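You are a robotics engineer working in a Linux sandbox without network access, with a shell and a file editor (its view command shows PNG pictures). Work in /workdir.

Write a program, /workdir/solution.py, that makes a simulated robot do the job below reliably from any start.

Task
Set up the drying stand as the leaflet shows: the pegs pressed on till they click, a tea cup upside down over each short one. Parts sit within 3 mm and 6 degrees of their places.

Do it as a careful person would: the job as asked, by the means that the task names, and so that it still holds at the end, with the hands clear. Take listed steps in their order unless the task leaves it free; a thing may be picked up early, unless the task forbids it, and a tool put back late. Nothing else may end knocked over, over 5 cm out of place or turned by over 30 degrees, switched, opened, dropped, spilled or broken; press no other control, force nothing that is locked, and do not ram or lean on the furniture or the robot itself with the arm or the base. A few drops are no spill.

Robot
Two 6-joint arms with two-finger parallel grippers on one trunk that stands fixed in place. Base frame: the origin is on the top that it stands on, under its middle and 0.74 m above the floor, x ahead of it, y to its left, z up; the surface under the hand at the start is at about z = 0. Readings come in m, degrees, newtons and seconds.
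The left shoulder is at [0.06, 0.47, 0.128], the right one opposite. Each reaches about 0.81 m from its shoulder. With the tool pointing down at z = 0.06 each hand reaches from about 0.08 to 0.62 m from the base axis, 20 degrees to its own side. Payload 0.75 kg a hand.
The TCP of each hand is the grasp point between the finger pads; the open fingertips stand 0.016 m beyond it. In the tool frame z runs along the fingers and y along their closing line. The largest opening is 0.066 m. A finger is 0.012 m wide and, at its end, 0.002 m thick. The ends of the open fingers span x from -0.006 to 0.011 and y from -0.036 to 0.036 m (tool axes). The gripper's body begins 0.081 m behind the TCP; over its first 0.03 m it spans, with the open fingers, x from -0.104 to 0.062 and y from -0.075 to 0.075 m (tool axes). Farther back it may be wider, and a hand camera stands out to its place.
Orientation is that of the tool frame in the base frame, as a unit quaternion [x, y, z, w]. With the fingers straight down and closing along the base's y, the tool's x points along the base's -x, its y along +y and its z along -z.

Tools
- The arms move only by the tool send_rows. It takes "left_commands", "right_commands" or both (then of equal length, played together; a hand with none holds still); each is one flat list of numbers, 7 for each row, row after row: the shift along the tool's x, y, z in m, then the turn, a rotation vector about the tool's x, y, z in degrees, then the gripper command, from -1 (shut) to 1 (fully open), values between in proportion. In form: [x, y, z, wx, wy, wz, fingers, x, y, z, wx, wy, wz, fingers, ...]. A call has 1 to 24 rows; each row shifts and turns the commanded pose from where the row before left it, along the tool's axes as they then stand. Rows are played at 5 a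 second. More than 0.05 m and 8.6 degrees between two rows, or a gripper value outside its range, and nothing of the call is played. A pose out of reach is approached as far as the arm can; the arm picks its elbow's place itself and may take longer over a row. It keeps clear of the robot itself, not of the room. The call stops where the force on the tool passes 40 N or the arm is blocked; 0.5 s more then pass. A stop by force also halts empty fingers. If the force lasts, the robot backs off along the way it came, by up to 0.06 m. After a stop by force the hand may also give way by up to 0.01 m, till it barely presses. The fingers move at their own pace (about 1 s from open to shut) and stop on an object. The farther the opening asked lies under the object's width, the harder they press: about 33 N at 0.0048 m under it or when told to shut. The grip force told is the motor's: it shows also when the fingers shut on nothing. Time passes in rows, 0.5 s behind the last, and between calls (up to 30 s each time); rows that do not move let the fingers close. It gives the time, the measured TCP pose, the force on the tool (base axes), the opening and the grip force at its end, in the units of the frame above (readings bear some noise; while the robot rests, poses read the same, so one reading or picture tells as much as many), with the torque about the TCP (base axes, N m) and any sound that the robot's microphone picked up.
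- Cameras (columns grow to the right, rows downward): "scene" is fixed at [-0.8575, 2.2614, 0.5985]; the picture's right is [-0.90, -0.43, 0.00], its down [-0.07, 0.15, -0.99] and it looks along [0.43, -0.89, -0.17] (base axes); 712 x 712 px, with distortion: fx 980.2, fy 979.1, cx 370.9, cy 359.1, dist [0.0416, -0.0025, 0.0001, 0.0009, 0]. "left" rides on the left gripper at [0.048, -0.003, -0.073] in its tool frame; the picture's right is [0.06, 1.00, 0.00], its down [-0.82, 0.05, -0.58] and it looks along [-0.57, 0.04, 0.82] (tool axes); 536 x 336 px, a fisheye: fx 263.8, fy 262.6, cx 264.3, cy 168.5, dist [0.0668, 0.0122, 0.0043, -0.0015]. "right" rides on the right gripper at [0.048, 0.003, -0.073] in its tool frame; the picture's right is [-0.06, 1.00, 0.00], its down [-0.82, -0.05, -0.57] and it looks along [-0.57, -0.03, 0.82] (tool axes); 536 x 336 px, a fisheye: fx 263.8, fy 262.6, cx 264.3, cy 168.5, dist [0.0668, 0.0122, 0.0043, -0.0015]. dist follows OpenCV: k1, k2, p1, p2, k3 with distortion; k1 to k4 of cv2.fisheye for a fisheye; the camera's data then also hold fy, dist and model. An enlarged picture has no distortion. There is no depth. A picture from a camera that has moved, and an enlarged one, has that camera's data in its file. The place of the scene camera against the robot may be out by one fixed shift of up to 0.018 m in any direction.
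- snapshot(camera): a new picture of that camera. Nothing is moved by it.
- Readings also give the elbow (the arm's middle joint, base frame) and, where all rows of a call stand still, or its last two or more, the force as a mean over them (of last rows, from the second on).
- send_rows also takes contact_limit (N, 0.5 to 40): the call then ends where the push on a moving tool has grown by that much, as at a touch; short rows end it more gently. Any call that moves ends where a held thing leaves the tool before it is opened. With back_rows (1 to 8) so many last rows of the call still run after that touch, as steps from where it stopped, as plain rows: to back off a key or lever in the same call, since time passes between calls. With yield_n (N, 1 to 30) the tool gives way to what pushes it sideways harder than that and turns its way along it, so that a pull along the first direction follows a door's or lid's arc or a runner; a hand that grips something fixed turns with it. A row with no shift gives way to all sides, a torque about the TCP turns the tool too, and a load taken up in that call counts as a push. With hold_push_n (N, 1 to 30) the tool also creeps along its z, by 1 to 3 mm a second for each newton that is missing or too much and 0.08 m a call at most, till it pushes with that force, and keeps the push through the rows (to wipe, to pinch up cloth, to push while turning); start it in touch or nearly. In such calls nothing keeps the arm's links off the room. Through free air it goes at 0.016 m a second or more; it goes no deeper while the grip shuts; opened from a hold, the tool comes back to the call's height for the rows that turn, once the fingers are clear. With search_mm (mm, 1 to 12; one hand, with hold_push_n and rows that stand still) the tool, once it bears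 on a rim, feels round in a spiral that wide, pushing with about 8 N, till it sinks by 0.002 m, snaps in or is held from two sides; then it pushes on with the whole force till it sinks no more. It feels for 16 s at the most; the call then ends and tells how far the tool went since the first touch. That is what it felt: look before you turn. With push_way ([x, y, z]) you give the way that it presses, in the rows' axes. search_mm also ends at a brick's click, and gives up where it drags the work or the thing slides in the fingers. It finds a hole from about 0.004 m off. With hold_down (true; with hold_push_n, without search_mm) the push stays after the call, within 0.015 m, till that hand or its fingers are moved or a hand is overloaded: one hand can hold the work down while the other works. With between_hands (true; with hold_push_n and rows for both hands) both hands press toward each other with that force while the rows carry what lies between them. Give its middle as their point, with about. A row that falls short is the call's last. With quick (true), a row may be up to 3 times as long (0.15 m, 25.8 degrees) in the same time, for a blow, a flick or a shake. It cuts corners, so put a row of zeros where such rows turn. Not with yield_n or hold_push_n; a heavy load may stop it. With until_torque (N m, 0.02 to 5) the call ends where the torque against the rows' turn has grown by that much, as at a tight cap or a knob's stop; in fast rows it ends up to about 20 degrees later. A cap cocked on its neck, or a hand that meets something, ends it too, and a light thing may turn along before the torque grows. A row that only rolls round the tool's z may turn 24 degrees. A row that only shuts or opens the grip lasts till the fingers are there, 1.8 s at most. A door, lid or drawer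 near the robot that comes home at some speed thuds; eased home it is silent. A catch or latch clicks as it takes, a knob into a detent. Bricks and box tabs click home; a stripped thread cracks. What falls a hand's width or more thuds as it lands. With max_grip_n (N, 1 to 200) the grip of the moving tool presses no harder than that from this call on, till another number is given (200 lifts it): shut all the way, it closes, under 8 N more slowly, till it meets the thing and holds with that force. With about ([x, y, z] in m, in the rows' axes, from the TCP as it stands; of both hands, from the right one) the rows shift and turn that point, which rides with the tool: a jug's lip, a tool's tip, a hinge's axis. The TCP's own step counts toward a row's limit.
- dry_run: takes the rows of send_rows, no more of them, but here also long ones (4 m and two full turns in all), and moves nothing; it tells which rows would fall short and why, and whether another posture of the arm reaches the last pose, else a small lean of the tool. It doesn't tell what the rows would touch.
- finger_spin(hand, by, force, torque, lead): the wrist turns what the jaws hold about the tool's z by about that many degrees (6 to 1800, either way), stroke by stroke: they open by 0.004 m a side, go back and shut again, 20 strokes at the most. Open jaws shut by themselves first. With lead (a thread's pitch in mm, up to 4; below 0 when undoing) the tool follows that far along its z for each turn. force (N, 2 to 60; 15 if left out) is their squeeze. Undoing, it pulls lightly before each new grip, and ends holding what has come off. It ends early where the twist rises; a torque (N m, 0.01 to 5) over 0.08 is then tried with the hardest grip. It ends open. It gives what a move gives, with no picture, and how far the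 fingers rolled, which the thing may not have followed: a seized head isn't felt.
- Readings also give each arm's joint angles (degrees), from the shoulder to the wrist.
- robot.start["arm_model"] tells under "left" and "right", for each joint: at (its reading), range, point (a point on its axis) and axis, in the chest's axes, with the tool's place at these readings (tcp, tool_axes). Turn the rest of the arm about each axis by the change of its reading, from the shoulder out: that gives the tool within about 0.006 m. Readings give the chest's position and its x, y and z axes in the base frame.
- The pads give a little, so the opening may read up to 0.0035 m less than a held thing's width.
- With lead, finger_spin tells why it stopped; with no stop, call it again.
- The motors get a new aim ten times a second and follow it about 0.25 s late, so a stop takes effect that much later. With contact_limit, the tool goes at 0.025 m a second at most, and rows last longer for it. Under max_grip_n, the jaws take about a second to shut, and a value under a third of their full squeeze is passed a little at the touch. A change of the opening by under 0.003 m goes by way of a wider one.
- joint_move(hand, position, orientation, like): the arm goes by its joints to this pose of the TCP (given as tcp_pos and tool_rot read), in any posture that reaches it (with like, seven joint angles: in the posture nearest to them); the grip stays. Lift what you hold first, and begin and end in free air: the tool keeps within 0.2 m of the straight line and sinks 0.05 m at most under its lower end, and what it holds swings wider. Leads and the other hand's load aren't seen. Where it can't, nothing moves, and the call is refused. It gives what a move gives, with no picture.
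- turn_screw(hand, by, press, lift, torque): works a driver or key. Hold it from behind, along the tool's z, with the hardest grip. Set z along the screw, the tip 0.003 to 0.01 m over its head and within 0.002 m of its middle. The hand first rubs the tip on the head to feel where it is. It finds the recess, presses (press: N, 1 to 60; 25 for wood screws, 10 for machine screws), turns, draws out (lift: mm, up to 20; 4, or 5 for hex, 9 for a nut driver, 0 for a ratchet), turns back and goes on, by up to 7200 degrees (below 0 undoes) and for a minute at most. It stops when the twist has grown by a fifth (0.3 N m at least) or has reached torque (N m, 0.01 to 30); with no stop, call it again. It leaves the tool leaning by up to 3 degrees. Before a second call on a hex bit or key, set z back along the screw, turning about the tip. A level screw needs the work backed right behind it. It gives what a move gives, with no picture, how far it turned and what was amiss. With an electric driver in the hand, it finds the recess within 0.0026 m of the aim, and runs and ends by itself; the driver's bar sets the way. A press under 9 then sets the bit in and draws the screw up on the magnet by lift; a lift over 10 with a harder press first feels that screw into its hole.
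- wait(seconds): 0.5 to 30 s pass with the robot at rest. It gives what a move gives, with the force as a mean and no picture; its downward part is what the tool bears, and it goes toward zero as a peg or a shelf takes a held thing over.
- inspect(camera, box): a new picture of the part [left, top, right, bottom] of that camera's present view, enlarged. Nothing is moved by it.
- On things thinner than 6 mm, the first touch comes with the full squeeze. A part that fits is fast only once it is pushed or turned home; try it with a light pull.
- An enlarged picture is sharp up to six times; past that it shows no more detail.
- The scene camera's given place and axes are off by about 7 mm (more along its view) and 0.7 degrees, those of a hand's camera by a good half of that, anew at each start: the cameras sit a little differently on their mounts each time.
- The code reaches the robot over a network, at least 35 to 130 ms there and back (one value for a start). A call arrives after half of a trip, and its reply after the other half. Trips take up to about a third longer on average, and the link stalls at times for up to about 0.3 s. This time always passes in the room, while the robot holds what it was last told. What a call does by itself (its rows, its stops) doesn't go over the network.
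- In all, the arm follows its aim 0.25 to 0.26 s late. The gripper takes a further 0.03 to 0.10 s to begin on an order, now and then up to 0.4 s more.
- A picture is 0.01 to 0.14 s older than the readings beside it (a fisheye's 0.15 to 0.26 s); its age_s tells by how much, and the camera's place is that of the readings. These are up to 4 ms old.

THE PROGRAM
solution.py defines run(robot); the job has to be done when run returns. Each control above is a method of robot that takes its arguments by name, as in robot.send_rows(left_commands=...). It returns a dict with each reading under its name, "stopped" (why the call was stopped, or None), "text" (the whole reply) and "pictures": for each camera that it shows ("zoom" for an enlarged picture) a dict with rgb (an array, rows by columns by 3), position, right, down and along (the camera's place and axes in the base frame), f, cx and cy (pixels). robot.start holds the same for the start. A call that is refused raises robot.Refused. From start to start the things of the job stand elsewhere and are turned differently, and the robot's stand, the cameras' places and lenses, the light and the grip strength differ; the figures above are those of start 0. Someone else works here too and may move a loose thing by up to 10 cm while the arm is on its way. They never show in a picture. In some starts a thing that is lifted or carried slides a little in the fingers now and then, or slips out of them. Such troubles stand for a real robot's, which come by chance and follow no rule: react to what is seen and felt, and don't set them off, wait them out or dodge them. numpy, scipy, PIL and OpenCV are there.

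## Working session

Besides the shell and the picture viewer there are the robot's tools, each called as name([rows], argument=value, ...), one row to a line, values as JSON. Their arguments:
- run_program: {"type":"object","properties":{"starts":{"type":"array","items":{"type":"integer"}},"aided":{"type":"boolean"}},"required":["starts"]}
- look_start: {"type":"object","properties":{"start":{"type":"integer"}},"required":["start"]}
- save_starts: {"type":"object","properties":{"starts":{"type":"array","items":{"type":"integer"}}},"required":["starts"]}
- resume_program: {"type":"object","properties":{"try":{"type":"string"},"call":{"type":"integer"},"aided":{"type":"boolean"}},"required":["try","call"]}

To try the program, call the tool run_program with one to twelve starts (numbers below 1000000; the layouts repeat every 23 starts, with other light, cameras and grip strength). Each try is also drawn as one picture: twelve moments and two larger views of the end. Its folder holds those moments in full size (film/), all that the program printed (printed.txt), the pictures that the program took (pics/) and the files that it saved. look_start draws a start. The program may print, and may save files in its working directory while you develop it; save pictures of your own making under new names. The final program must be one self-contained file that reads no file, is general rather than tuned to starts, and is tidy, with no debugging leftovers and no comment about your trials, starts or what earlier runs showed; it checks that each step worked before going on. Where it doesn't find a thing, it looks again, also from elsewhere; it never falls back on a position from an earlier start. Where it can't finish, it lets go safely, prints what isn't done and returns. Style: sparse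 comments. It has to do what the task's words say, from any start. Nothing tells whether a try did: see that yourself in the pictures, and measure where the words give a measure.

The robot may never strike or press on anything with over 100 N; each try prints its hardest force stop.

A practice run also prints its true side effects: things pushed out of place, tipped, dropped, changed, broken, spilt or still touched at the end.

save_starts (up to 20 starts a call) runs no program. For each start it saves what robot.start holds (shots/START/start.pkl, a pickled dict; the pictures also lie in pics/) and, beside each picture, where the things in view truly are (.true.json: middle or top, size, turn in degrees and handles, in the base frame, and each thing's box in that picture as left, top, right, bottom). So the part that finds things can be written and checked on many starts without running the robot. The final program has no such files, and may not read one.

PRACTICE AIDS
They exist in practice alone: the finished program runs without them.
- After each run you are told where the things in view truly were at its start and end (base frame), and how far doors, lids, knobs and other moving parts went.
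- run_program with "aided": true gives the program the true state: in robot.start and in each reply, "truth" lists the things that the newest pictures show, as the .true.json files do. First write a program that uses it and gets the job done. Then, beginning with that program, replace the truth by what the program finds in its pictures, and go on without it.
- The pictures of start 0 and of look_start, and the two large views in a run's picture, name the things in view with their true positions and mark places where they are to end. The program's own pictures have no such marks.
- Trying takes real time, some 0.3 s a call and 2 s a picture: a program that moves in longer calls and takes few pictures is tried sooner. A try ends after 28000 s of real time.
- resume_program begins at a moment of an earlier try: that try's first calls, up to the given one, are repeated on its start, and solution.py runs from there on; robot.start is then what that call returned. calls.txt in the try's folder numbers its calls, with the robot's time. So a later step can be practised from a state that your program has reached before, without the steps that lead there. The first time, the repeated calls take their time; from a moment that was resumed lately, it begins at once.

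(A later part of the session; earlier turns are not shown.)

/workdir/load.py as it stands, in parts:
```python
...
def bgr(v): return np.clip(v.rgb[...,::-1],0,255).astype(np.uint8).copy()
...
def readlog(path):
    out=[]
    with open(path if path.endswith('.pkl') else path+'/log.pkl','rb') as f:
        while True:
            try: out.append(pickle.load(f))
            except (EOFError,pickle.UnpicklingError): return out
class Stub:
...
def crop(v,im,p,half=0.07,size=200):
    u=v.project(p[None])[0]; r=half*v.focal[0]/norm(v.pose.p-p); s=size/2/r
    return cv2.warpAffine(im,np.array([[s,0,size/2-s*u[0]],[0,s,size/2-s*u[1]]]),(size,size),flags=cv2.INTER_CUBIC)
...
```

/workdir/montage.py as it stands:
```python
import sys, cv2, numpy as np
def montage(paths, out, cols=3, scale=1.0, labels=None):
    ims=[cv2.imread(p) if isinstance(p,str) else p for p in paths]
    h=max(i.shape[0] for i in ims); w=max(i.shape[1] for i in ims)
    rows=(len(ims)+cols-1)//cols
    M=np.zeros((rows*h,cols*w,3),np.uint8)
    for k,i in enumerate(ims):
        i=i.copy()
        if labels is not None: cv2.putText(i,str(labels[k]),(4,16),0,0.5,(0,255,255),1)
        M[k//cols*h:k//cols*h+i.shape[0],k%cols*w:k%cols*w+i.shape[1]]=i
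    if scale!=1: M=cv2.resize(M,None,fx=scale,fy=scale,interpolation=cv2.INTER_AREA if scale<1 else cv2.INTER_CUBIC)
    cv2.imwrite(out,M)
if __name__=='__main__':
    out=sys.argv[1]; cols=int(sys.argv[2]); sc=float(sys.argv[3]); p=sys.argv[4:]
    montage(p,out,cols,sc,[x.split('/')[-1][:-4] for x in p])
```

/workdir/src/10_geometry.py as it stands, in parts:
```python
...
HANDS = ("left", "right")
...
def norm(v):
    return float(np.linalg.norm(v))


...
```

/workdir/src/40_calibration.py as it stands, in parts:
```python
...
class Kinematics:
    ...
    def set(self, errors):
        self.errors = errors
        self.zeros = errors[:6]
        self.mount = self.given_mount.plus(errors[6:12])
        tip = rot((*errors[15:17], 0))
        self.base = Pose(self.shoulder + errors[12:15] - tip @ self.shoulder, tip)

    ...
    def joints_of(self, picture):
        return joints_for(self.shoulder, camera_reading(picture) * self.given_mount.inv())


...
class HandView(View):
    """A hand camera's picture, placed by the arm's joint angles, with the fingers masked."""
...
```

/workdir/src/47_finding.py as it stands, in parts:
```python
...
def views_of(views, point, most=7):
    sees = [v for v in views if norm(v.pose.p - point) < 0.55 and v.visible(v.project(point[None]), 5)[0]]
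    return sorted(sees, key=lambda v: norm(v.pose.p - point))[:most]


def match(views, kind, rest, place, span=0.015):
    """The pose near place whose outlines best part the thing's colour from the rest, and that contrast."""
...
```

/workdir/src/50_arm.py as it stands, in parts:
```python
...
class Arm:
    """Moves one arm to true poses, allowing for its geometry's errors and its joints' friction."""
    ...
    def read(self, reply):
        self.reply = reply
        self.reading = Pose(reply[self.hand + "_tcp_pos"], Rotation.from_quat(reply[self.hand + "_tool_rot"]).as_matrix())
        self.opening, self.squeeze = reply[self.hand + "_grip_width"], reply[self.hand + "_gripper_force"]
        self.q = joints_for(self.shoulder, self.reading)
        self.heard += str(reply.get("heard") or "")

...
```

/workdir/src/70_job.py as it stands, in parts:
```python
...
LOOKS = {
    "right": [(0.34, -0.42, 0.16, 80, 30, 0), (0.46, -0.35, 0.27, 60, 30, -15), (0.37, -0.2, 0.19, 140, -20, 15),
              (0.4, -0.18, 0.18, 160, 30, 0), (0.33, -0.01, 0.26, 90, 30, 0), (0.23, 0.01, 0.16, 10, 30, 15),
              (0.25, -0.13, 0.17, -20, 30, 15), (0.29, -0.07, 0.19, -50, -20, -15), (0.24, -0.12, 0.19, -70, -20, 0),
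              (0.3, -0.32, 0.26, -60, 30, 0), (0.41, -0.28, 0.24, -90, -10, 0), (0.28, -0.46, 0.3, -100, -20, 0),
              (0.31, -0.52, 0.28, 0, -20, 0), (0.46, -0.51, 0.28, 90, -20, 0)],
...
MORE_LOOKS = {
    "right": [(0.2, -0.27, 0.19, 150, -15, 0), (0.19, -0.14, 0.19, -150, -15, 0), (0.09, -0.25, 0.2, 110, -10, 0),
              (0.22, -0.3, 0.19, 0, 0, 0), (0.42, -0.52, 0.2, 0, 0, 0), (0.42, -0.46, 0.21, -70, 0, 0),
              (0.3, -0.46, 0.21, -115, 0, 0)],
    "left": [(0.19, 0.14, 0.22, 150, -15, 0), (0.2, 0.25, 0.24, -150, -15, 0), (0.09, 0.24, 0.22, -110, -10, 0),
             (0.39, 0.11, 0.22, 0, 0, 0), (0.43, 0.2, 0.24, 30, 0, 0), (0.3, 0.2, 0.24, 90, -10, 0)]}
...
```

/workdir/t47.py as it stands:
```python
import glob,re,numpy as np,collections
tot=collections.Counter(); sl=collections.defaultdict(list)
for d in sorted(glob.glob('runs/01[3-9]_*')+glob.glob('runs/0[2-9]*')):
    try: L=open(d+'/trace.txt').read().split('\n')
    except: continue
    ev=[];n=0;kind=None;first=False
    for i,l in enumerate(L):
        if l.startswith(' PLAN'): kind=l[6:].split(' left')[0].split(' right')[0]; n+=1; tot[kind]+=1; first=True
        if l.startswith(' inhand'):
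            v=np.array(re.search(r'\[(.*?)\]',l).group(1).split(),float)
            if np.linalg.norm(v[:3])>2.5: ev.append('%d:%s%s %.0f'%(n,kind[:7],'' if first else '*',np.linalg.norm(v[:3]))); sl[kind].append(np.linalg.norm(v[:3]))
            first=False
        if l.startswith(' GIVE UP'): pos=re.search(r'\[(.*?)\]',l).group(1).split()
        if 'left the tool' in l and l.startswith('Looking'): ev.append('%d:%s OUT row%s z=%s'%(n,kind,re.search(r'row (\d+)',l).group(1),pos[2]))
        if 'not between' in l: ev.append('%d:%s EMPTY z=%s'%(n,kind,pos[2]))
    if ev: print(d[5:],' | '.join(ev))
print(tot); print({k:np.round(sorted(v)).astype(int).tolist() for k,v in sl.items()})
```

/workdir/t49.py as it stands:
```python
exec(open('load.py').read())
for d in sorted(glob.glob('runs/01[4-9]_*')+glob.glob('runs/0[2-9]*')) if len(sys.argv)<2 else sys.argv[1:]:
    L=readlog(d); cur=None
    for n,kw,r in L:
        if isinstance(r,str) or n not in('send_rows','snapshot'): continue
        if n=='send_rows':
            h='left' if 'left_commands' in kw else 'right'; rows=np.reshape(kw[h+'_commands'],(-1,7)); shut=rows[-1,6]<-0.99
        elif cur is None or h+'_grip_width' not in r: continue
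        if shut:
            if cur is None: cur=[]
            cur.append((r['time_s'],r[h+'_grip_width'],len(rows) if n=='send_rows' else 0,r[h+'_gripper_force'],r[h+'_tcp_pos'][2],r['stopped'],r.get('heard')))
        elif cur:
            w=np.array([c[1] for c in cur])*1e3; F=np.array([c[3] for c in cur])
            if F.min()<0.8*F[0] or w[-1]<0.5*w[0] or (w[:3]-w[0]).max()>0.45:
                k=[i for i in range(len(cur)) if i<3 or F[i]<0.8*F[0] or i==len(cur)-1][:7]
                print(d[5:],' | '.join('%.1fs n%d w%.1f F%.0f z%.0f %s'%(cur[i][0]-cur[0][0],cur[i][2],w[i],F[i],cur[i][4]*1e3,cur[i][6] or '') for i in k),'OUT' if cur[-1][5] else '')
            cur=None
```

```bash
cd /workdir && export OMP_NUM_THREADS=1 OPENBLAS_NUM_THREADS=1; python t49.py runs/017_*; python t47.py | grep "^017"; grep -B22 -A14 "MISSED short" runs/017_start92/trace.txt | grep -v "slab marks\|refit\|align" | cut -c1-120; grep -B8 "GIVE UP" runs/017_start9[23]/trace.txt | grep -v "refit\|slab marks"| cut -c16-130 | head -14
```

```text
017_start92 0.0s n1 w47.5 F33 z36  | 1.5s n4 w47.5 F33 z80  | 3.5s n20 w0.1 F26 z134  OUT
017_start92 0.0s n1 w54.9 F33 z64  | 1.4s n4 w56.2 F0 z108  | 2.3s n1 w55.1 F33 z108  | 26.5s n1 w55.1 F33 z98  
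017_start93 0.0s n1 w47.8 F33 z38  | 1.4s n4 w47.8 F33 z81  | 4.8s n17 w0.0 F23 z127 thud OUT
017_start100 8:cup 3
017_start83 2:short peg EMPTY z=0.04
017_start86 5:cup 7 | 6:cup 5
017_start89 2:short p 3
017_start92 6:cup OUT row8 z=0.133 | 14:spoon h 13
017_start93 8:cup OUT row14 z=0.126 | 16:hoop* 6
   lower [ 0.3 -0.3  4.  -0.3  0.2  0.1] 13.5 N snap
 entered [ 0.3 -0.3  0.  -0.3  0.2  0.1] snap
 fingers 0.040 -> 0.0402
 PLAN short peg right cost 0.0 lean 0 turn 0 [ 0.211 -0.168  0.   ] tilt 0 -> 2 [ 0.428 -0.188  0.02 ] 211.8
  travel right [-1.1 -0.3  0.7  0.2  0.3 -0.1] 219.0
 fingers 0.000 -> 0.0170
  travel right [-0.6  0.7  0.3  0.2 -0.1  0.2] 226.9
 inhand [ 0.2  0.   0.3 -0.1 -0.6  0. ] [(86/96)] 0.0171
  slab error [-0.3  0.2] True
   lower [ 0.5  1.  21.8  0.6 -0.5 -0.2] -1.6 N 
   lower [-1.5 -1.8 10.1 -0.7  0.4  0.1] 2.1 N 
   lower [-1.2 -1.4  5.5 -0.7  0.5 -0. ] 6.2 N 
   lower [ 0.1 -0.2  3.9 -0.5  0.2 -0. ] 11.4 N 
   lower [ 0.2 -0.2  3.8 -0.2  0.1  0.1] 18.1 N 
   lower [ 0.4 -0.2  3.7 -0.1 -0.1  0.1] 24.2 N 
MISSED short peg [ 0.5 -0.1 -0.  -0.  -0.2  0.1] 
 HEARD pop 239.8
  travel right [-1.   0.2 -1.7 -0.2  0.4 -0. ] 242.0
 inhand [-0.1  0.1  0.4  0.1 -2.1 -0. ] [(89/94)] 0.017
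  slab error [-0.1  0.3] True
   lower [ 0.6  1.  21.7  0.5 -0.5 -0.1] -1.3 N 
   lower [-0.1 -0.1 10.3 -0.3  0.1 -0.1] 1.9 N 
   lower [-0.2 -0.1  4.3 -0.5  0.3 -0.1] 5.1 N snap
 entered [-0.2 -0.1  0.3 -0.5  0.3 -0.1] snap
 fingers 0.040 -> 0.0400
 PLAN short peg right cost 0.3 lean 12 turn 0 [0.114 0.081 0.   ] tilt 0 -> 3 [ 0.433 -0.265  0.02 ] 251.1
  travel right [ 0.4 -0.9 -1.6  0.2  0.2  0.2] 258.5
2/trace.txt- PLAN cup right cost 0.0 lean 0 turn 0 [ 0.348 -0.38   0.   ] tilt 0 -> 1 [ 0.423 -0.11   0.02 ] 333.3
2/trace.txt-  travel right [-0.2 -0.5 -0.5 -0.2 -0.2  0. ] 347.2
2/trace.txt-   align [1.3 0.8 1.4 0.2 0.1 0. ] -1.7 N 
2/trace.txt- fingers 0.000 -> 0.0475
2/trace.txt: GIVE UP 354.1 [ 0.373 -0.355  0.133] 0.0001 time_s: 354.1 left_tcp_pos: [0.2972, 0.4516, 0.3115] left_

3/trace.txt-  slab error [-0.5  0.7] True
3/trace.txt- PLAN cup right cost 0.0 lean 0 turn 0 [ 0.454 -0.432  0.   ] tilt 0 -> 2 [ 0.439 -0.156  0.02 ] 393.1
3/trace.txt-  travel right [ 0.8  1.   0.  -0.  -0.  -0.2] 403.1
3/trace.txt-   align [ 0.5  1.2  2.4 -0.  -0.  -0.2] 0.4 N 
3/trace.txt- fingers 0.000 -> 0.0478
3/trace.txt: GIVE UP 411.6 [ 0.458 -0.201  0.126] 0.0 time_s: 411.6 left_tcp_pos: [0.3016, 0.4449, 0.3119] left_too

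3/trace.txt- SURVEY [('cup', 1, 0.437, -0.078), ('cup', 0, 0.435, 0.0), ('cup', None, 0.286, -0.476), ('tall ', Non
```

View /workdir/runs/017_start92/film.png

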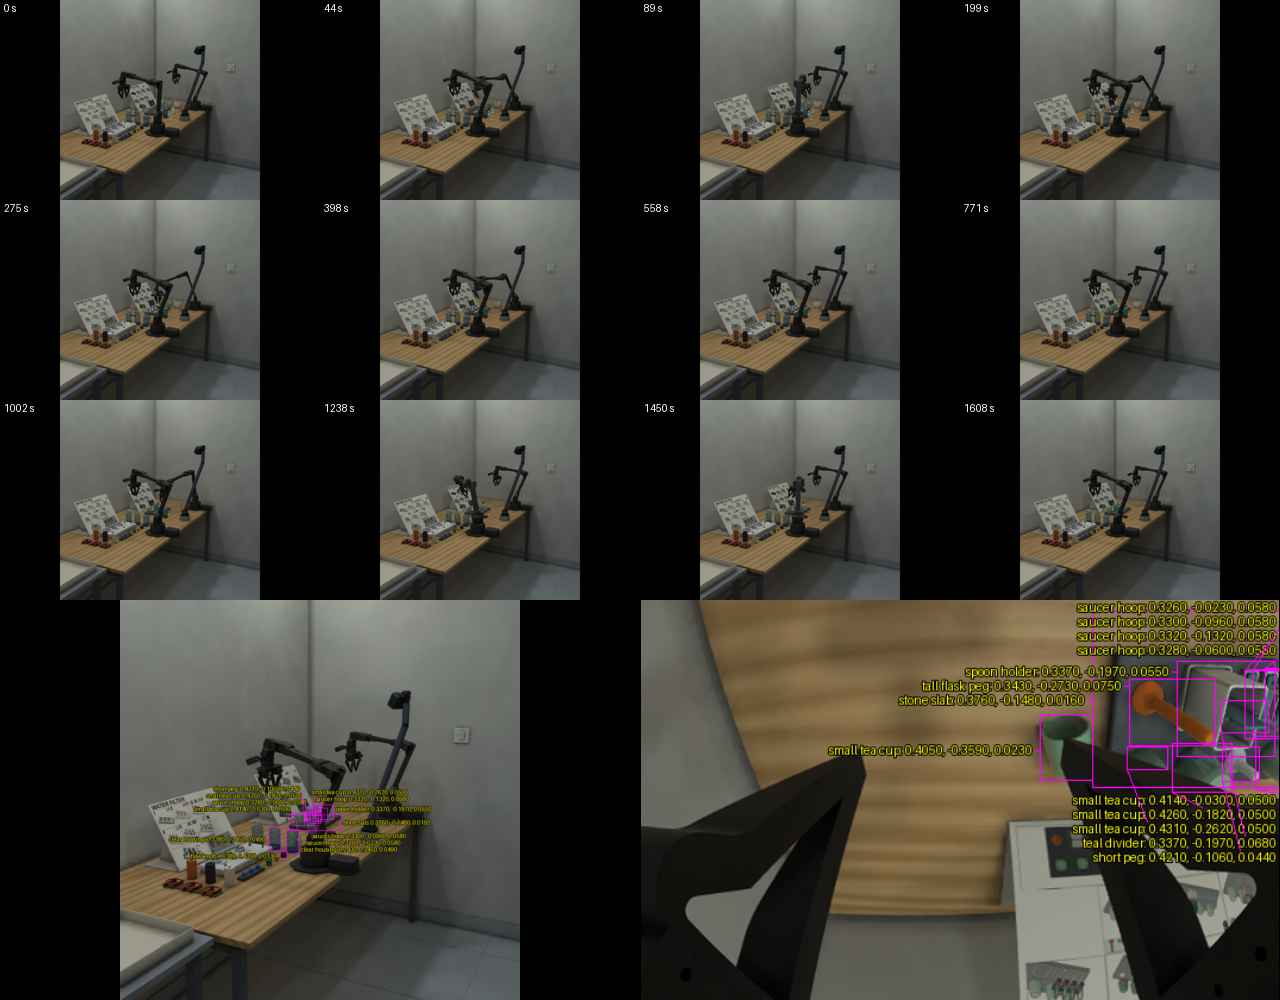

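```bash
cd /workdir && export OMP_NUM_THREADS=1 OPENBLAS_NUM_THREADS=1; cat > t54.py <<'E'
exec(open('fake.py').read().split("if __name__")[0])
def surveys(d):
    """views and the state before each update"""
    L=readlog(d); arms={h:Arm(Stub(L[0][2]),h) for h in HANDS}; S=readlog(d+'/states.pkl'); c=S[-1]
    for h in HANDS: arms[h].kinematics.set(c[h])
    pics=[]
    for n,kw,r in L:
        if n=='snapshot': pics.append((kw['camera'],r['pictures'][kw['camera']],now))
        elif not isinstance(r,str): now=r['time_s']
    tool=lambda i:arms[pics[i][0]].kinematics.tool(arms[pics[i][0]].kinematics.joints_of(pics[i][1]))
    allp=np.array([l[:3] for h in HANDS for l in LOOKS[h]+MORE_LOOKS[h]])
    islook=[np.linalg.norm((allp-tool(i).p)*(1,1,0.3),axis=1).min()<0.02 for i in range(len(pics))]
    out=[];i=0
    while i<len(pics):
        j=i
        while j<len(pics) and islook[j] and not (j>i and norm(tool(j).p[:2]-LOOKS['right'][0][:2])<0.02): j+=1
        if j-i>=18:
            st=next((s for s in S if s['time']>=pics[j-1][2]),c)
            out.append((lambda i=i,j=j:[HandView(p,c['gains'][h],h,arms[h].kinematics,arms[h].kinematics.joints_of(p),0.066) for h,p,t in pics[i:j]],st,pics[j-1][2],j-i))
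        i=max(j,i+1)
    return out,L[0][2]
if __name__=='__main__':
  rows=[]
  for d,k,p in (('016_start80',1,(0.5,-0.209,0.035)),('017_start92',1,(0.405,-0.359,0.023)),('017_start93',1,(0.47,-0.2,0.04))):
    S,start=surveys('runs/'+d); print(d,[(s[2],s[3]) for s in S]); V=S[k][0](); p=np.array(p)
    ims=[crop(v,np.clip(bgr(v)*1.4,0,255).astype(np.uint8),p,0.09,size=220) for v in views_of(V,p)]
    rows.append(np.hstack(ims+[ims[0]*0]*(7-len(ims))))
  cv2.imwrite('tmp/a.png',np.vstack(rows))
E
python t54.py; grep "PLAN cup\|SURVEY\|Looking" runs/017_start93/trace.txt | cut -c1-170; grep -A3 "PLAN cup" runs/017_start93/trace.txt | grep refit; grep -B12 "out of its place" runs/017_start92/trace.txt | grep -v travel | cut -c1-100
```

```text
016_start80 [(111.9, 24), (512.9, 37), (792.6, 37), (998.8, 37), (1366.7, 37)]
017_start92 [(113.2, 24), (552.6, 37), (765.7, 24), (1334.2, 37), (1542.5, 37)]
017_start93 [(111.5, 24), (521.4, 24), (654.3, 24), (1095.4, 24)]
 SURVEY [('cup', None, 0.454, -0.432), ('cup', None, 0.497, -0.353), ('cup', None, 0.339, -0.364), ('cup', None, 0.286, -0.476), ('tall ', None, 0.088, -0.325), ('hoop', 
 PLAN cup right cost 1.0 lean -15 turn 0 [ 0.339 -0.364  0.   ] tilt 0 -> 0 [0.435 0.    0.02 ] 275.8
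 PLAN cup right cost 0.2 lean 12 turn 0 [ 0.497 -0.353  0.   ] tilt 0 -> 1 [ 0.437 -0.078  0.02 ] 316.4
 PLAN cup right cost 0.2 lean 12 turn 0 [ 0.438 -0.079  0.02 ] tilt 0 -> 1 [ 0.437 -0.078  0.02 ] 364.4
 PLAN cup right cost 0.0 lean 0 turn 0 [ 0.454 -0.432  0.   ] tilt 0 -> 2 [ 0.439 -0.156  0.02 ] 393.1
Looking again: the right arm was stopped: stopped in row 14 (right hand): the held thing left the tool; the commanded pose is now the measured one
 SURVEY [('cup', 1, 0.437, -0.078), ('cup', 0, 0.435, 0.0), ('cup', None, 0.286, -0.476), ('tall ', None, 0.088, -0.325), ('hoop', None, 0.403, 0.255), ('hoop', None, 0.4
 PLAN cup right cost 0.0 lean 0 turn 0 [ 0.476 -0.323  0.   ] tilt 0 -> 2 [ 0.439 -0.156  0.02 ] 483.1
Looking again: the cup is no longer where it was
 SURVEY [('cup', 1, 0.437, -0.078), ('cup', 0, 0.435, 0.0), ('cup', None, 0.286, -0.476), ('tall ', None, 0.088, -0.325), ('hoop', None, 0.403, 0.255), ('hoop', None, 0.4
 PLAN cup right cost 0.3 lean -15 turn 0 [ 0.528 -0.345  0.   ] tilt 0 -> 2 [ 0.439 -0.156  0.02 ] 616.1
 PLAN cup right cost 0.0 lean 0 turn 0 [ 0.439 -0.154  0.02 ] tilt 0 -> 2 [ 0.439 -0.156  0.02 ] 700.0
 PLAN cup right cost 0.0 lean 0 turn 0 [ 0.286 -0.476 -0.   ] tilt 0 -> 3 [ 0.441 -0.234  0.02 ] 740.3
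Looking again: the hoop doesn't go into its place
 SURVEY [('cup', 1, 0.437, -0.078), ('cup', 0, 0.435, 0.0), ('cup', 3, 0.442, -0.233), ('tall ', None, 0.088, -0.325), ('hoop', 0, 0.346, -0.099), ('hoop', 1, 0.345, -0.0
 refit cup None 1 [ 0.2  0.1  0.   0.   0.  -4.8] 1.00 140
 refit cup None 1 [0. 0. 0. 0. 0. 0.] 0.00 0
 refit cup None 1 [-0.2 -0.1 -0.  -0.  -0.   2.6] 0.94 140
 refit cup None 1 [ 0.1  0.5 -0.  -0.   0.  -2.9] 0.98 50
 refit cup None 1 [-0.3  0.7 -0.   0.  -0.   0.7] 0.87 140
 refit hoop None 1 [0. 0. 0. 0. 0. 0.] 0.00 0
 refit cup None 1 [-0.2 -0.2 -0.   0.  -0.  -4. ] 0.88 140
 refit cup None 1 [ 0.3 -0.9  0.  -0.   0.  13.9] 0.91 91
 refit cup None 1 [0. 0. 0. 0. 0. 0.] 0.00 140
 refit cup None 1 [ 0.2 -0.3  0.   0.  -0.  -8.6] 1.00 140
 refit cup None 1 [-0.4  0.3 -0.   0.   0.  -1.6] 0.86 140
 refit cup None 1 [-0.8 -0.6 -0.   0.  -0.  -5.7] 0.89 140
 refit spoon holder None 1 [0. 0. 0. 0. 0. 0.] 0.00 0
 fingers 0.039 -> 0.0391
 refit cup 2 5 [-0.   0.  -0.2 -0.  -0.  -3.7] 0.79 567
 refit cup 1 4 [0. 0. 0. 0. 0. 0.] 0.00 340
Looking again: a cup is out of its place
```

View /workdir/tmp/a.png

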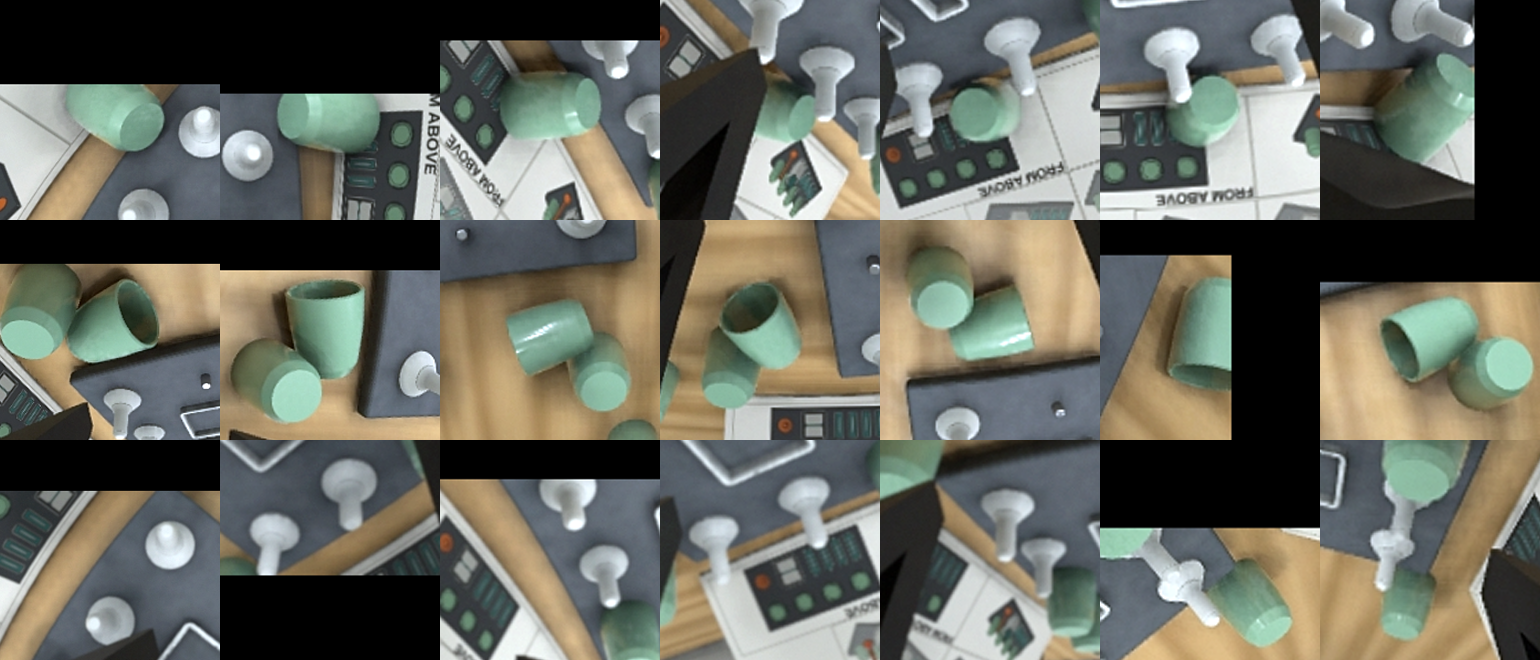

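```bash
cd /workdir && export OMP_NUM_THREADS=1 OPENBLAS_NUM_THREADS=1; grep "PLAN cup\|SURVEY\|Looking" runs/017_start92/trace.txt | cut -c1-170; python - <<'E'
exec(open('load.py').read())
L=readlog('runs/017_start92')
for n,kw,r in L:
    if n!='snapshot' and not isinstance(r,str) and 229<r['time_s']<241: print(n,r['time_s'],r['right_tcp_pos'],r['right_contact_force'],r.get('heard'),r['stopped'])
    if n!='snapshot' and not isinstance(r,str) and r.get('stopped'): print('STOP',r['time_s'],r['stopped'])
E
grep -A30 "PLAN cup" runs/017_start92/trace.txt | grep -v "align\|slab marks\|travel" | awk '/-> 1/{c++} c==2' | head -24 | cut -c1-130; grep -n "force\|stop" runs/017_start92/calls.txt | head
```

```text
 SURVEY [('cup', None, 0.445, -0.398), ('cup', None, 0.483, -0.494), ('cup', None, 0.338, -0.52), ('cup', None, 0.348, -0.38), ('tall ', None, 0.148, -0.271), ('hoop', No
 PLAN cup right cost 0.4 lean 12 turn 0 [ 0.338 -0.52   0.   ] tilt 0 -> 0 [ 0.419 -0.032  0.02 ] 282.8
 PLAN cup right cost 0.0 lean 0 turn 0 [ 0.348 -0.38   0.   ] tilt 0 -> 1 [ 0.423 -0.11   0.02 ] 333.3
Looking again: the right arm was stopped: stopped in row 8 (right hand): the held thing left the tool; the commanded pose is now the measured one
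 SURVEY [('cup', None, 0.444, -0.398), ('cup', None, 0.483, -0.494), ('cup', 0, 0.417, -0.033), ('tall ', None, 0.148, -0.271), ('hoop', None, 0.535, 0.037), ('hoop', Non
 SURVEY [('cup', None, 0.444, -0.398), ('cup', None, 0.483, -0.495), ('cup', 0, 0.417, -0.033), ('tall ', None, 0.148, -0.272), ('hoop', None, 0.535, 0.037), ('hoop', Non
 PLAN cup right cost 0.0 lean 0 turn 0 [ 0.483 -0.495 -0.   ] tilt 0 -> 1 [ 0.423 -0.11   0.02 ] 523.1
 PLAN cup right cost 0.8 lean 24 turn 0 [ 0.444 -0.398 -0.   ] tilt 0 -> 2 [ 0.428 -0.188  0.02 ] 608.9
Looking again: a cup has not been found
 SURVEY [('cup', 2, 0.428, -0.186), ('cup', 1, 0.423, -0.11), ('cup', 0, 0.417, -0.033), ('tall ', None, 0.148, -0.271), ('hoop', None, 0.535, 0.037), ('hoop', None, 0.34
 PLAN cup right cost 2.4 lean 0 turn 0 [ 0.424 -0.11   0.02 ] tilt 1 -> 3 [ 0.433 -0.265  0.02 ] 727.0
Looking again: a cup is out of its place
 SURVEY [('cup', 2, 0.428, -0.186), ('cup', 0, 0.417, -0.033), ('tall ', 0, 0.343, -0.276), ('hoop', 3, 0.327, -0.025), ('hoop', 2, 0.332, -0.064), ('hoop', 1, 0.333, -0.
 SURVEY [('cup', 2, 0.429, -0.186), ('cup', 0, 0.417, -0.033), ('tall ', 0, 0.343, -0.276), ('hoop', 3, 0.328, -0.025), ('hoop', 2, 0.332, -0.064), ('hoop', 1, 0.334, -0.
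Looking again: a cup has not been found
 SURVEY [('cup', 2, 0.428, -0.186), ('cup', 0, 0.417, -0.033), ('tall ', 0, 0.343, -0.276), ('hoop', 3, 0.327, -0.025), ('hoop', 2, 0.332, -0.063), ('hoop', 1, 0.334, -0.
 SURVEY [('cup', 2, 0.428, -0.186), ('cup', None, 0.417, -0.033), ('tall ', 0, 0.343, -0.276), ('hoop', 3, 0.328, -0.025), ('hoop', 2, 0.332, -0.063), ('hoop', 1, 0.334, 
send_rows 229.5 [0.4294, -0.1812, 0.0791] [1.5, 1.5, 2.7] None None
send_rows 230.5 [0.4284, -0.1803, 0.079] [1.8, 1.6, 3.6] None None
send_rows 231.7 [0.427, -0.1822, 0.0672] [-1.7, -3.1, 5.5] None None
send_rows 233.0 [0.4274, -0.1818, 0.0625] [4.6, 1.6, 12.6] None None
send_rows 234.2 [0.4285, -0.1808, 0.061] [10.6, 6.1, 23.0] None None
send_rows 235.4 [0.4285, -0.181, 0.0609] [5.2, 3.2, 24.3] None None
send_rows 236.7 [0.4285, -0.1811, 0.0608] [7.9, 5.1, 29.0] None None
send_rows 237.9 [0.4285, -0.181, 0.0611] [4.5, 5.2, 4.6] None stopped in row 3 (right hand): the force on the tool passed its limit at 40 N (the readings are from after the stop); the commanded pose is now the measured one
STOP 237.9 stopped in row 3 (right hand): the force on the tool passed its limit at 40 N (the readings are from after the stop); the commanded pose is now the measured one
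joint_move 238.7 [0.4285, -0.181, 0.0611] [-5.4, -4.2, -2.9] None None
send_rows 239.8 [0.4285, -0.1812, 0.0853] [-1.8, -2.0, -9.0] pop None
STOP 354.1 stopped in row 8 (right hand): the held thing left the tool; the commanded pose is now the measured one
 PLAN cup right cost 0.0 lean 0 turn 0 [ 0.483 -0.495 -0.   ] tilt 0 -> 1 [ 0.423 -0.11   0.02 ] 523.1
 refit cup None 1 [-0.3 -0.3 -0.   0.   0.   6.8] 0.91 140
 fingers 0.000 -> 0.0484
 inhand [ 0.1  0.2  0.4  0.1 -0.5  0. ] [(87/96)] 0.0484
  slab error [-0.1  0.1] True
   lower [ 1.   0.9  4.   0.4 -0.6 -0.1] -1.5 N 
   lower [-0.  -0.5 -0.9  0.  -0.2 -0.1] -1.4 N 
   lower [-0.  -0.5 -0.2  0.  -0.2 -0.1] -1.4 N 
 entered [-0.  -0.5  0.1  0.  -0.2 -0.1] 
 fingers 0.066 -> 0.0657
 refit cup 1 1 [ 0.  -0.3  0.  -0.   0.1 -1. ] 0.61 140
  slab error [0.1 0.1] True
 PLAN cup right cost 0.8 lean 24 turn 0 [ 0.444 -0.398 -0.   ] tilt 0 -> 2 [ 0.428 -0.188  0.02 ] 608.9
 refit cup None 1 [-0.2 -0.2 -0.   0.  -0.   2.2] 0.74 140
 fingers 0.000 -> 0.0480
 inhand [ 0.   0.3  0.5 -0.1 -0.2 -0. ] [(87/101 86/102 42/112 83/100 85/100 83/100 35/108 53/123)] 0.048
  slab error [-0.5  0.6] True
   lower [-0.4 -0.2  2.9  0.3 -0.4  0. ] -3.0 N 
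   lower [ 1.  -0.   3.1  0.3 -0.8  0.1] 0.3 N 
   lower [ 1.   0.1  0.4  0.2 -0.5  0.2] 0.2 N 
   lower [ 0.4  0.2 -0.1  0.2 -0.4  0.4] -0.8 N 
 entered [ 0.4  0.2  0.2  0.2 -0.4  0.4] 
 fingers 0.066 -> 0.0659
 refit cup 2 1 [-0.5  1.5 -0.  -0.   0.  10.2] 0.81 140
```

```bash
cd /workdir && export OMP_NUM_THREADS=1 OPENBLAS_NUM_THREADS=1; python - <<'E'
import glob,re,numpy as np
F=[];G=[]
for d in sorted(glob.glob('runs/01[5-7]_*')):
    L=open(d+'/trace.txt').read().split('\n')
    for a,b in zip(L,L[1:]):
        if b.startswith('   lower') and 'snap' in b:
            F.append(float(b.split(']')[1].split()[0])); G.append(float(a.split(']')[1].split()[0]))
print(len(F),np.percentile(F,[50,90,99,100]),np.percentile(G,[50,90,99,100]))
E
python t40.py 016 | tail -3; python t40.py 017 | tail -3;  show(){ grep -A$3 "PLAN hoop.*-> $2" runs/017_start$1/trace.txt | head -$3 | grep -v "slab marks\|refit" | cut -c1-125 | awk '/align/{a=$0;next} {if(a)print a; a=""; print}'; }; grep "PLAN hoop\|MISSED hoop" runs/017_start93/trace.txt | cut -c1-100 | grep -B1 -m1 MISSED;  show 93 3 50; grep -B8 "didn't stay" runs/017_start88/trace.txt | cut -c1-100;  grep "PLAN hoop" runs/017_start88/trace.txt | cut -c1-110
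```

```text
180 [10.85  14.92  19.872 27.1  ] [ 6.5    9.42  14.093 20.4  ]
runs/016_start76 [ 2.2 -0.9  2.5 -0.7  2.5 -0.8]
runs/016_start81 [0.8 0.9 1.8 0.6 1.7 0.2]
runs/016_start87 [-0.9  2.3  0.9  2.5  0.5  2.1]
runs/017_start90 [0.6 1.6 1.  2.1 1.1 2. ]
runs/017_start93 [ 1.5 -0.6  1.6 -0.8  1.8 -0.6]
runs/017_start93 [-0.3  1.   0.3  2.2  0.5  1.8]
 PLAN hoop left cost 8.4 lean 35 turn 0 [ 0.574  0.164 -0.   ] tilt 0 -> 3 [0.344 0.009 0.02 ] 867.5
MISSED hoop [-0.9 -2.7 11.1 -0.5 -0.4 -0.3] 
 PLAN hoop left cost 8.4 lean 35 turn 0 [ 0.574  0.164 -0.   ] tilt 0 -> 3 [0.344 0.009 0.02 ] 867.5
  travel left [-1.6  1.1 -1.1  0.3  0.   0.3] 879.9
   align [-0.9 -0.9  1.6 -0.   0.1  0.1] 0.2 N 
 fingers 0.000 -> 0.0037
  travel left [ 0.7  2.3  1.7 -0.   0.1  0.4] 891.6
 inhand [ 0.2 -0.1  0.6  0.1 -0.2 -0.1] [(74/79)] 0.0036
  slab error [0.7 0.5] None
   align [ 0.7 -1.4  8.2 -0.7 -0.1  0.2] -0.9 N 
   lower [ 0.7 -1.4 14.9 -0.7 -0.1  0.2] -0.9 N 
   lower [-0.9 -2.7 10.8 -0.5 -0.4 -0.3] 10.8 N 
MISSED hoop [-0.9 -2.7 11.1 -0.5 -0.4 -0.3] 
  travel left [ 2.7 -1.1  2.2 -0.6 -0.4  0.1] 897.4
 inhand [ 0.1  0.5 -0.1 -0.5  0.2  0.1] [(64/79 67/72 69/73 67/77 61/95 62/65 63/85 55/57)] 0.0036
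  slab error [0.2 0.2] None
   align [1.  3.3 0.8 0.1 0.  0.2] -3.3 N 
   lower [1.  3.3 7.5 0.1 0.  0.2] -3.3 N 
   lower [ 1.1  3.3  7.1  0.1 -0.3  0.1] 4.0 N 
   lower [ 0.4  2.9  6.4  0.2 -0.3  0. ] 8.2 N 
MISSED hoop [ 0.4  2.9  6.7  0.2 -0.3  0. ] 
  travel left [ 1.7  0.6  0.1  0.  -0.2  0.1] 912.5
 inhand [ 5.2 -1.5  1.3  0.9  0.1 -0.2] [(53/77 61/63)] 0.0037
  slab error [0.3 0.2] None
   align [ 0.6 -1.   4.7 -0.4 -0.5 -0.1] -3.7 N 
   lower [ 0.6 -1.  11.4 -0.4 -0.5 -0.1] -3.7 N 
   lower [ 1.3 -4.2 11.2 -0.9 -0.6 -0.5] 6.0 N 
   lower [ 1.5 -5.1 10.7 -0.9 -0.9 -0.7] 11.7 N 
MISSED hoop [ 1.5 -5.1 11.  -0.9 -0.9 -0.7] 
  travel left [ 4.  -0.6  0.6  0.  -0.4 -0.1] 925.3
 inhand [-0.   0.9 -0.  -0.9 -0.   0.4] [(59/67)] 0.0037
  slab error [0.5 0.2] None
   align [ 0.4 -1.4  6.4 -0.4 -0.2  0.1] -3.7 N 
   lower [ 0.4 -1.4 13.1 -0.4 -0.2  0.1] -3.7 N 
   lower [-0.4  0.9  0.   0.5  0.3  0.1] -0.7 N 
 entered [-0.4  0.9  0.3  0.5  0.3  0.1] 
 fingers 0.066 -> 0.0658
 refit hoop 2 1 [ 0.   1.2  0.2 -0.1 -0.  -0.1] 0.19 140
 GIVE UP 578.0 [0.311 0.016 0.136] 0.0658 time_s: 578.0 left_tcp_pos: [0.3116, 0.0207, 0.1376] left_
 fingers 0.066 -> 0.0658
Looking again: the hoop didn't stay in its place
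 PLAN hoop left cost 0.8 lean -15 turn 90 [0.558 0.21  0.   ] tilt 0 -> 0 [ 0.318 -0.066  0.02 ] 194.0
 PLAN hoop left cost 0.2 lean 12 turn 90 [0.378 0.147 0.   ] tilt 0 -> 1 [ 0.314 -0.03   0.02 ] 525.6
 PLAN hoop left cost 0.2 lean 12 turn 90 [0.36  0.213 0.   ] tilt 0 -> 2 [0.311 0.005 0.02 ] 555.2
 PLAN hoop left cost 0.6 lean -15 turn 90 [ 0.348  0.292 -0.   ] tilt 0 -> 3 [0.307 0.041 0.02 ] 704.0
```

```bash
cd /workdir && export OMP_NUM_THREADS=1 OPENBLAS_NUM_THREADS=1; python - <<'E'
import glob,re,numpy as np,collections
S=collections.defaultdict(list)
for d in sorted(glob.glob('runs/01[5-7]_*')):
    for l in open(d+'/trace.txt'):
        m=re.match(r' refit (.*?) (\d|None) (\d+) \[.*\] ([\d.]+) (\d+)',l)
        if m and int(m[5])>60: S[m[1],m[2]!='None',int(m[3])>1].append(float(m[4]))
for k in sorted(S): print(k,len(S[k]),np.round(sorted(S[k])[:6],2),np.percentile(S[k],[5,50]).round(2))
E
cat t40.py; python t40.py 016;  python t40.py 017
```

```text
('cup', False, False) 265 [0.   0.   0.   0.51 0.58 0.59] [0.72 0.92]
('cup', False, True) 51 [0.   0.   0.   0.   0.   0.06] [0.   0.92]
('cup', True, False) 159 [0.45 0.56 0.61 0.64 0.64 0.64] [0.69 0.89]
('cup', True, True) 244 [0.   0.03 0.61 0.62 0.62 0.64] [0.67 0.81]
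('divider', False, False) 83 [0.6  0.6  0.61 0.66 0.67 0.68] [0.67 0.8 ]
('divider', False, True) 34 [0.09 0.76 0.77 0.78 0.78 0.79] [0.77 0.83]
('divider', True, False) 35 [0.41 0.51 0.54 0.57 0.57 0.59] [0.53 0.75]
('divider', True, True) 39 [0.5  0.5  0.5  0.51 0.51 0.51] [0.5  0.57]
('hoop', False, False) 267 [0.46 0.48 0.49 0.49 0.49 0.49] [0.54 0.94]
('hoop', False, True) 121 [0.76 0.77 0.78 0.78 0.78 0.79] [0.79 0.89]
('hoop', True, False) 144 [0.19 0.28 0.29 0.33 0.34 0.34] [0.35 0.6 ]
('hoop', True, True) 195 [0.43 0.44 0.46 0.47 0.47 0.48] [0.52 0.67]
('short peg', False, False) 164 [0.09 0.89 0.91 0.92 0.92 0.92] [0.93 1.  ]
('short peg', False, True) 9 [0.   0.   0.   0.   0.97 0.97] [0.   0.97]
('spoon holder', False, False) 51 [0.59 0.71 0.72 0.74 0.78 0.84] [0.73 1.  ]
('spoon holder', False, True) 33 [0.8  0.81 0.81 0.81 0.82 0.84] [0.81 0.93]
('spoon holder', True, False) 36 [0.78 0.78 0.78 0.78 0.79 0.79] [0.78 0.81]
('spoon holder', True, True) 46 [0.47 0.48 0.49 0.5  0.5  0.51] [0.49 0.56]
('tall peg', False, False) 72 [0.9  0.91 0.92 0.92 0.92 0.93] [0.92 0.96]
('tall peg', False, True) 39 [0.96 0.97 0.97 0.97 0.98 0.98] [0.97 0.99]
import glob,re,numpy as np,sys
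np.set_printoptions(precision=1,suppress=True,linewidth=170)
rows=[]
for d in sorted(sum([glob.glob('runs/%s_start*'%r) for r in sys.argv[1:]],[])):
    L=open(d+'/trace.txt').read().split('\n'); kind=None
    v=lambda l:np.array(re.search(r'\[(.*?)\]',l).group(1).split(),float)
    for i,l in enumerate(L):
        if l.startswith(' PLAN'): kind=l.split()[1]; hand='left' if ' left ' in l else 'right'
        if l.startswith(' entered') and kind=='cup':
            e=v(l); j=i
            while j<len(L) and not L[j].startswith(' refit cup'): j+=1
            if j>=len(L): continue
            r=v(L[j]); k=j
            while not L[k].startswith('  slab error'): k+=1
            s=v(L[k]); k=i
            while not L[k].startswith('  slab error'): k-=1
            s0=v(L[k])
            rows.append((d,*e[:2],*(r[:2]-s),*(r[:2]-s0)))
A=np.array([r[1:] for r in rows]); print(len(A))
print('mean',A.mean(0),'std',A.std(0)); n=np.hypot(A[:,2],A[:,3]); print('final pct',np.percentile(n,[50,75,90,100]))
D=A[:,2:4]-A[:,:2]; print('after minus entered',D.mean(0),D.std(0),np.percentile(np.hypot(*D.T),[50,75,90,100]))
for r in rows:
    if np.hypot(*r[3:5])>1.7: print(r[0],np.array(r[1:]))
52
mean [0.1 0.2 0.3 0.5 0.3 0.3] std [0.5 0.6 0.7 0.7 0.7 0.7]
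final pct [0.9 1.3 1.7 2.7]
after minus entered [0.2 0.3] [0.7 0.7] [0.8 1.3 1.4 2.2]
runs/016_start73 [0.6 0.4 1.4 1.8 1.3 1.5]
runs/016_start73 [0.2 0.4 1.4 1.9 1.4 1.9]
runs/016_start76 [ 2.2 -0.9  2.5 -0.7  2.5 -0.8]
runs/016_start81 [0.8 0.9 1.8 0.6 1.7 0.2]
runs/016_start87 [-0.9  2.3  0.9  2.5  0.5  2.1]
55
mean [0.1 0.  0.1 0.5 0.1 0.5] std [0.5 0.5 0.7 0.8 0.7 0.7]
final pct [0.9 1.3 1.9 2.5]
after minus entered [0.  0.5] [0.6 0.6] [0.7 1.  1.5 2.5]
runs/017_start82 [ 0.3 -0.1  1.1  1.7  1.3  1.6]
runs/017_start84 [-0.  -0.   0.7  2.4  0.9  2.3]
runs/017_start84 [-0.3  0.3 -1.5  2.  -1.3  2.4]
runs/017_start84 [-0.3 -0.  -1.8  1.6 -1.5  0.9]
runs/017_start90 [0.6 1.6 1.  2.1 1.1 2. ]
runs/017_start93 [ 1.5 -0.6  1.6 -0.8  1.8 -0.6]
runs/017_start93 [-0.3  1.   0.3  2.2  0.5  1.8]
```

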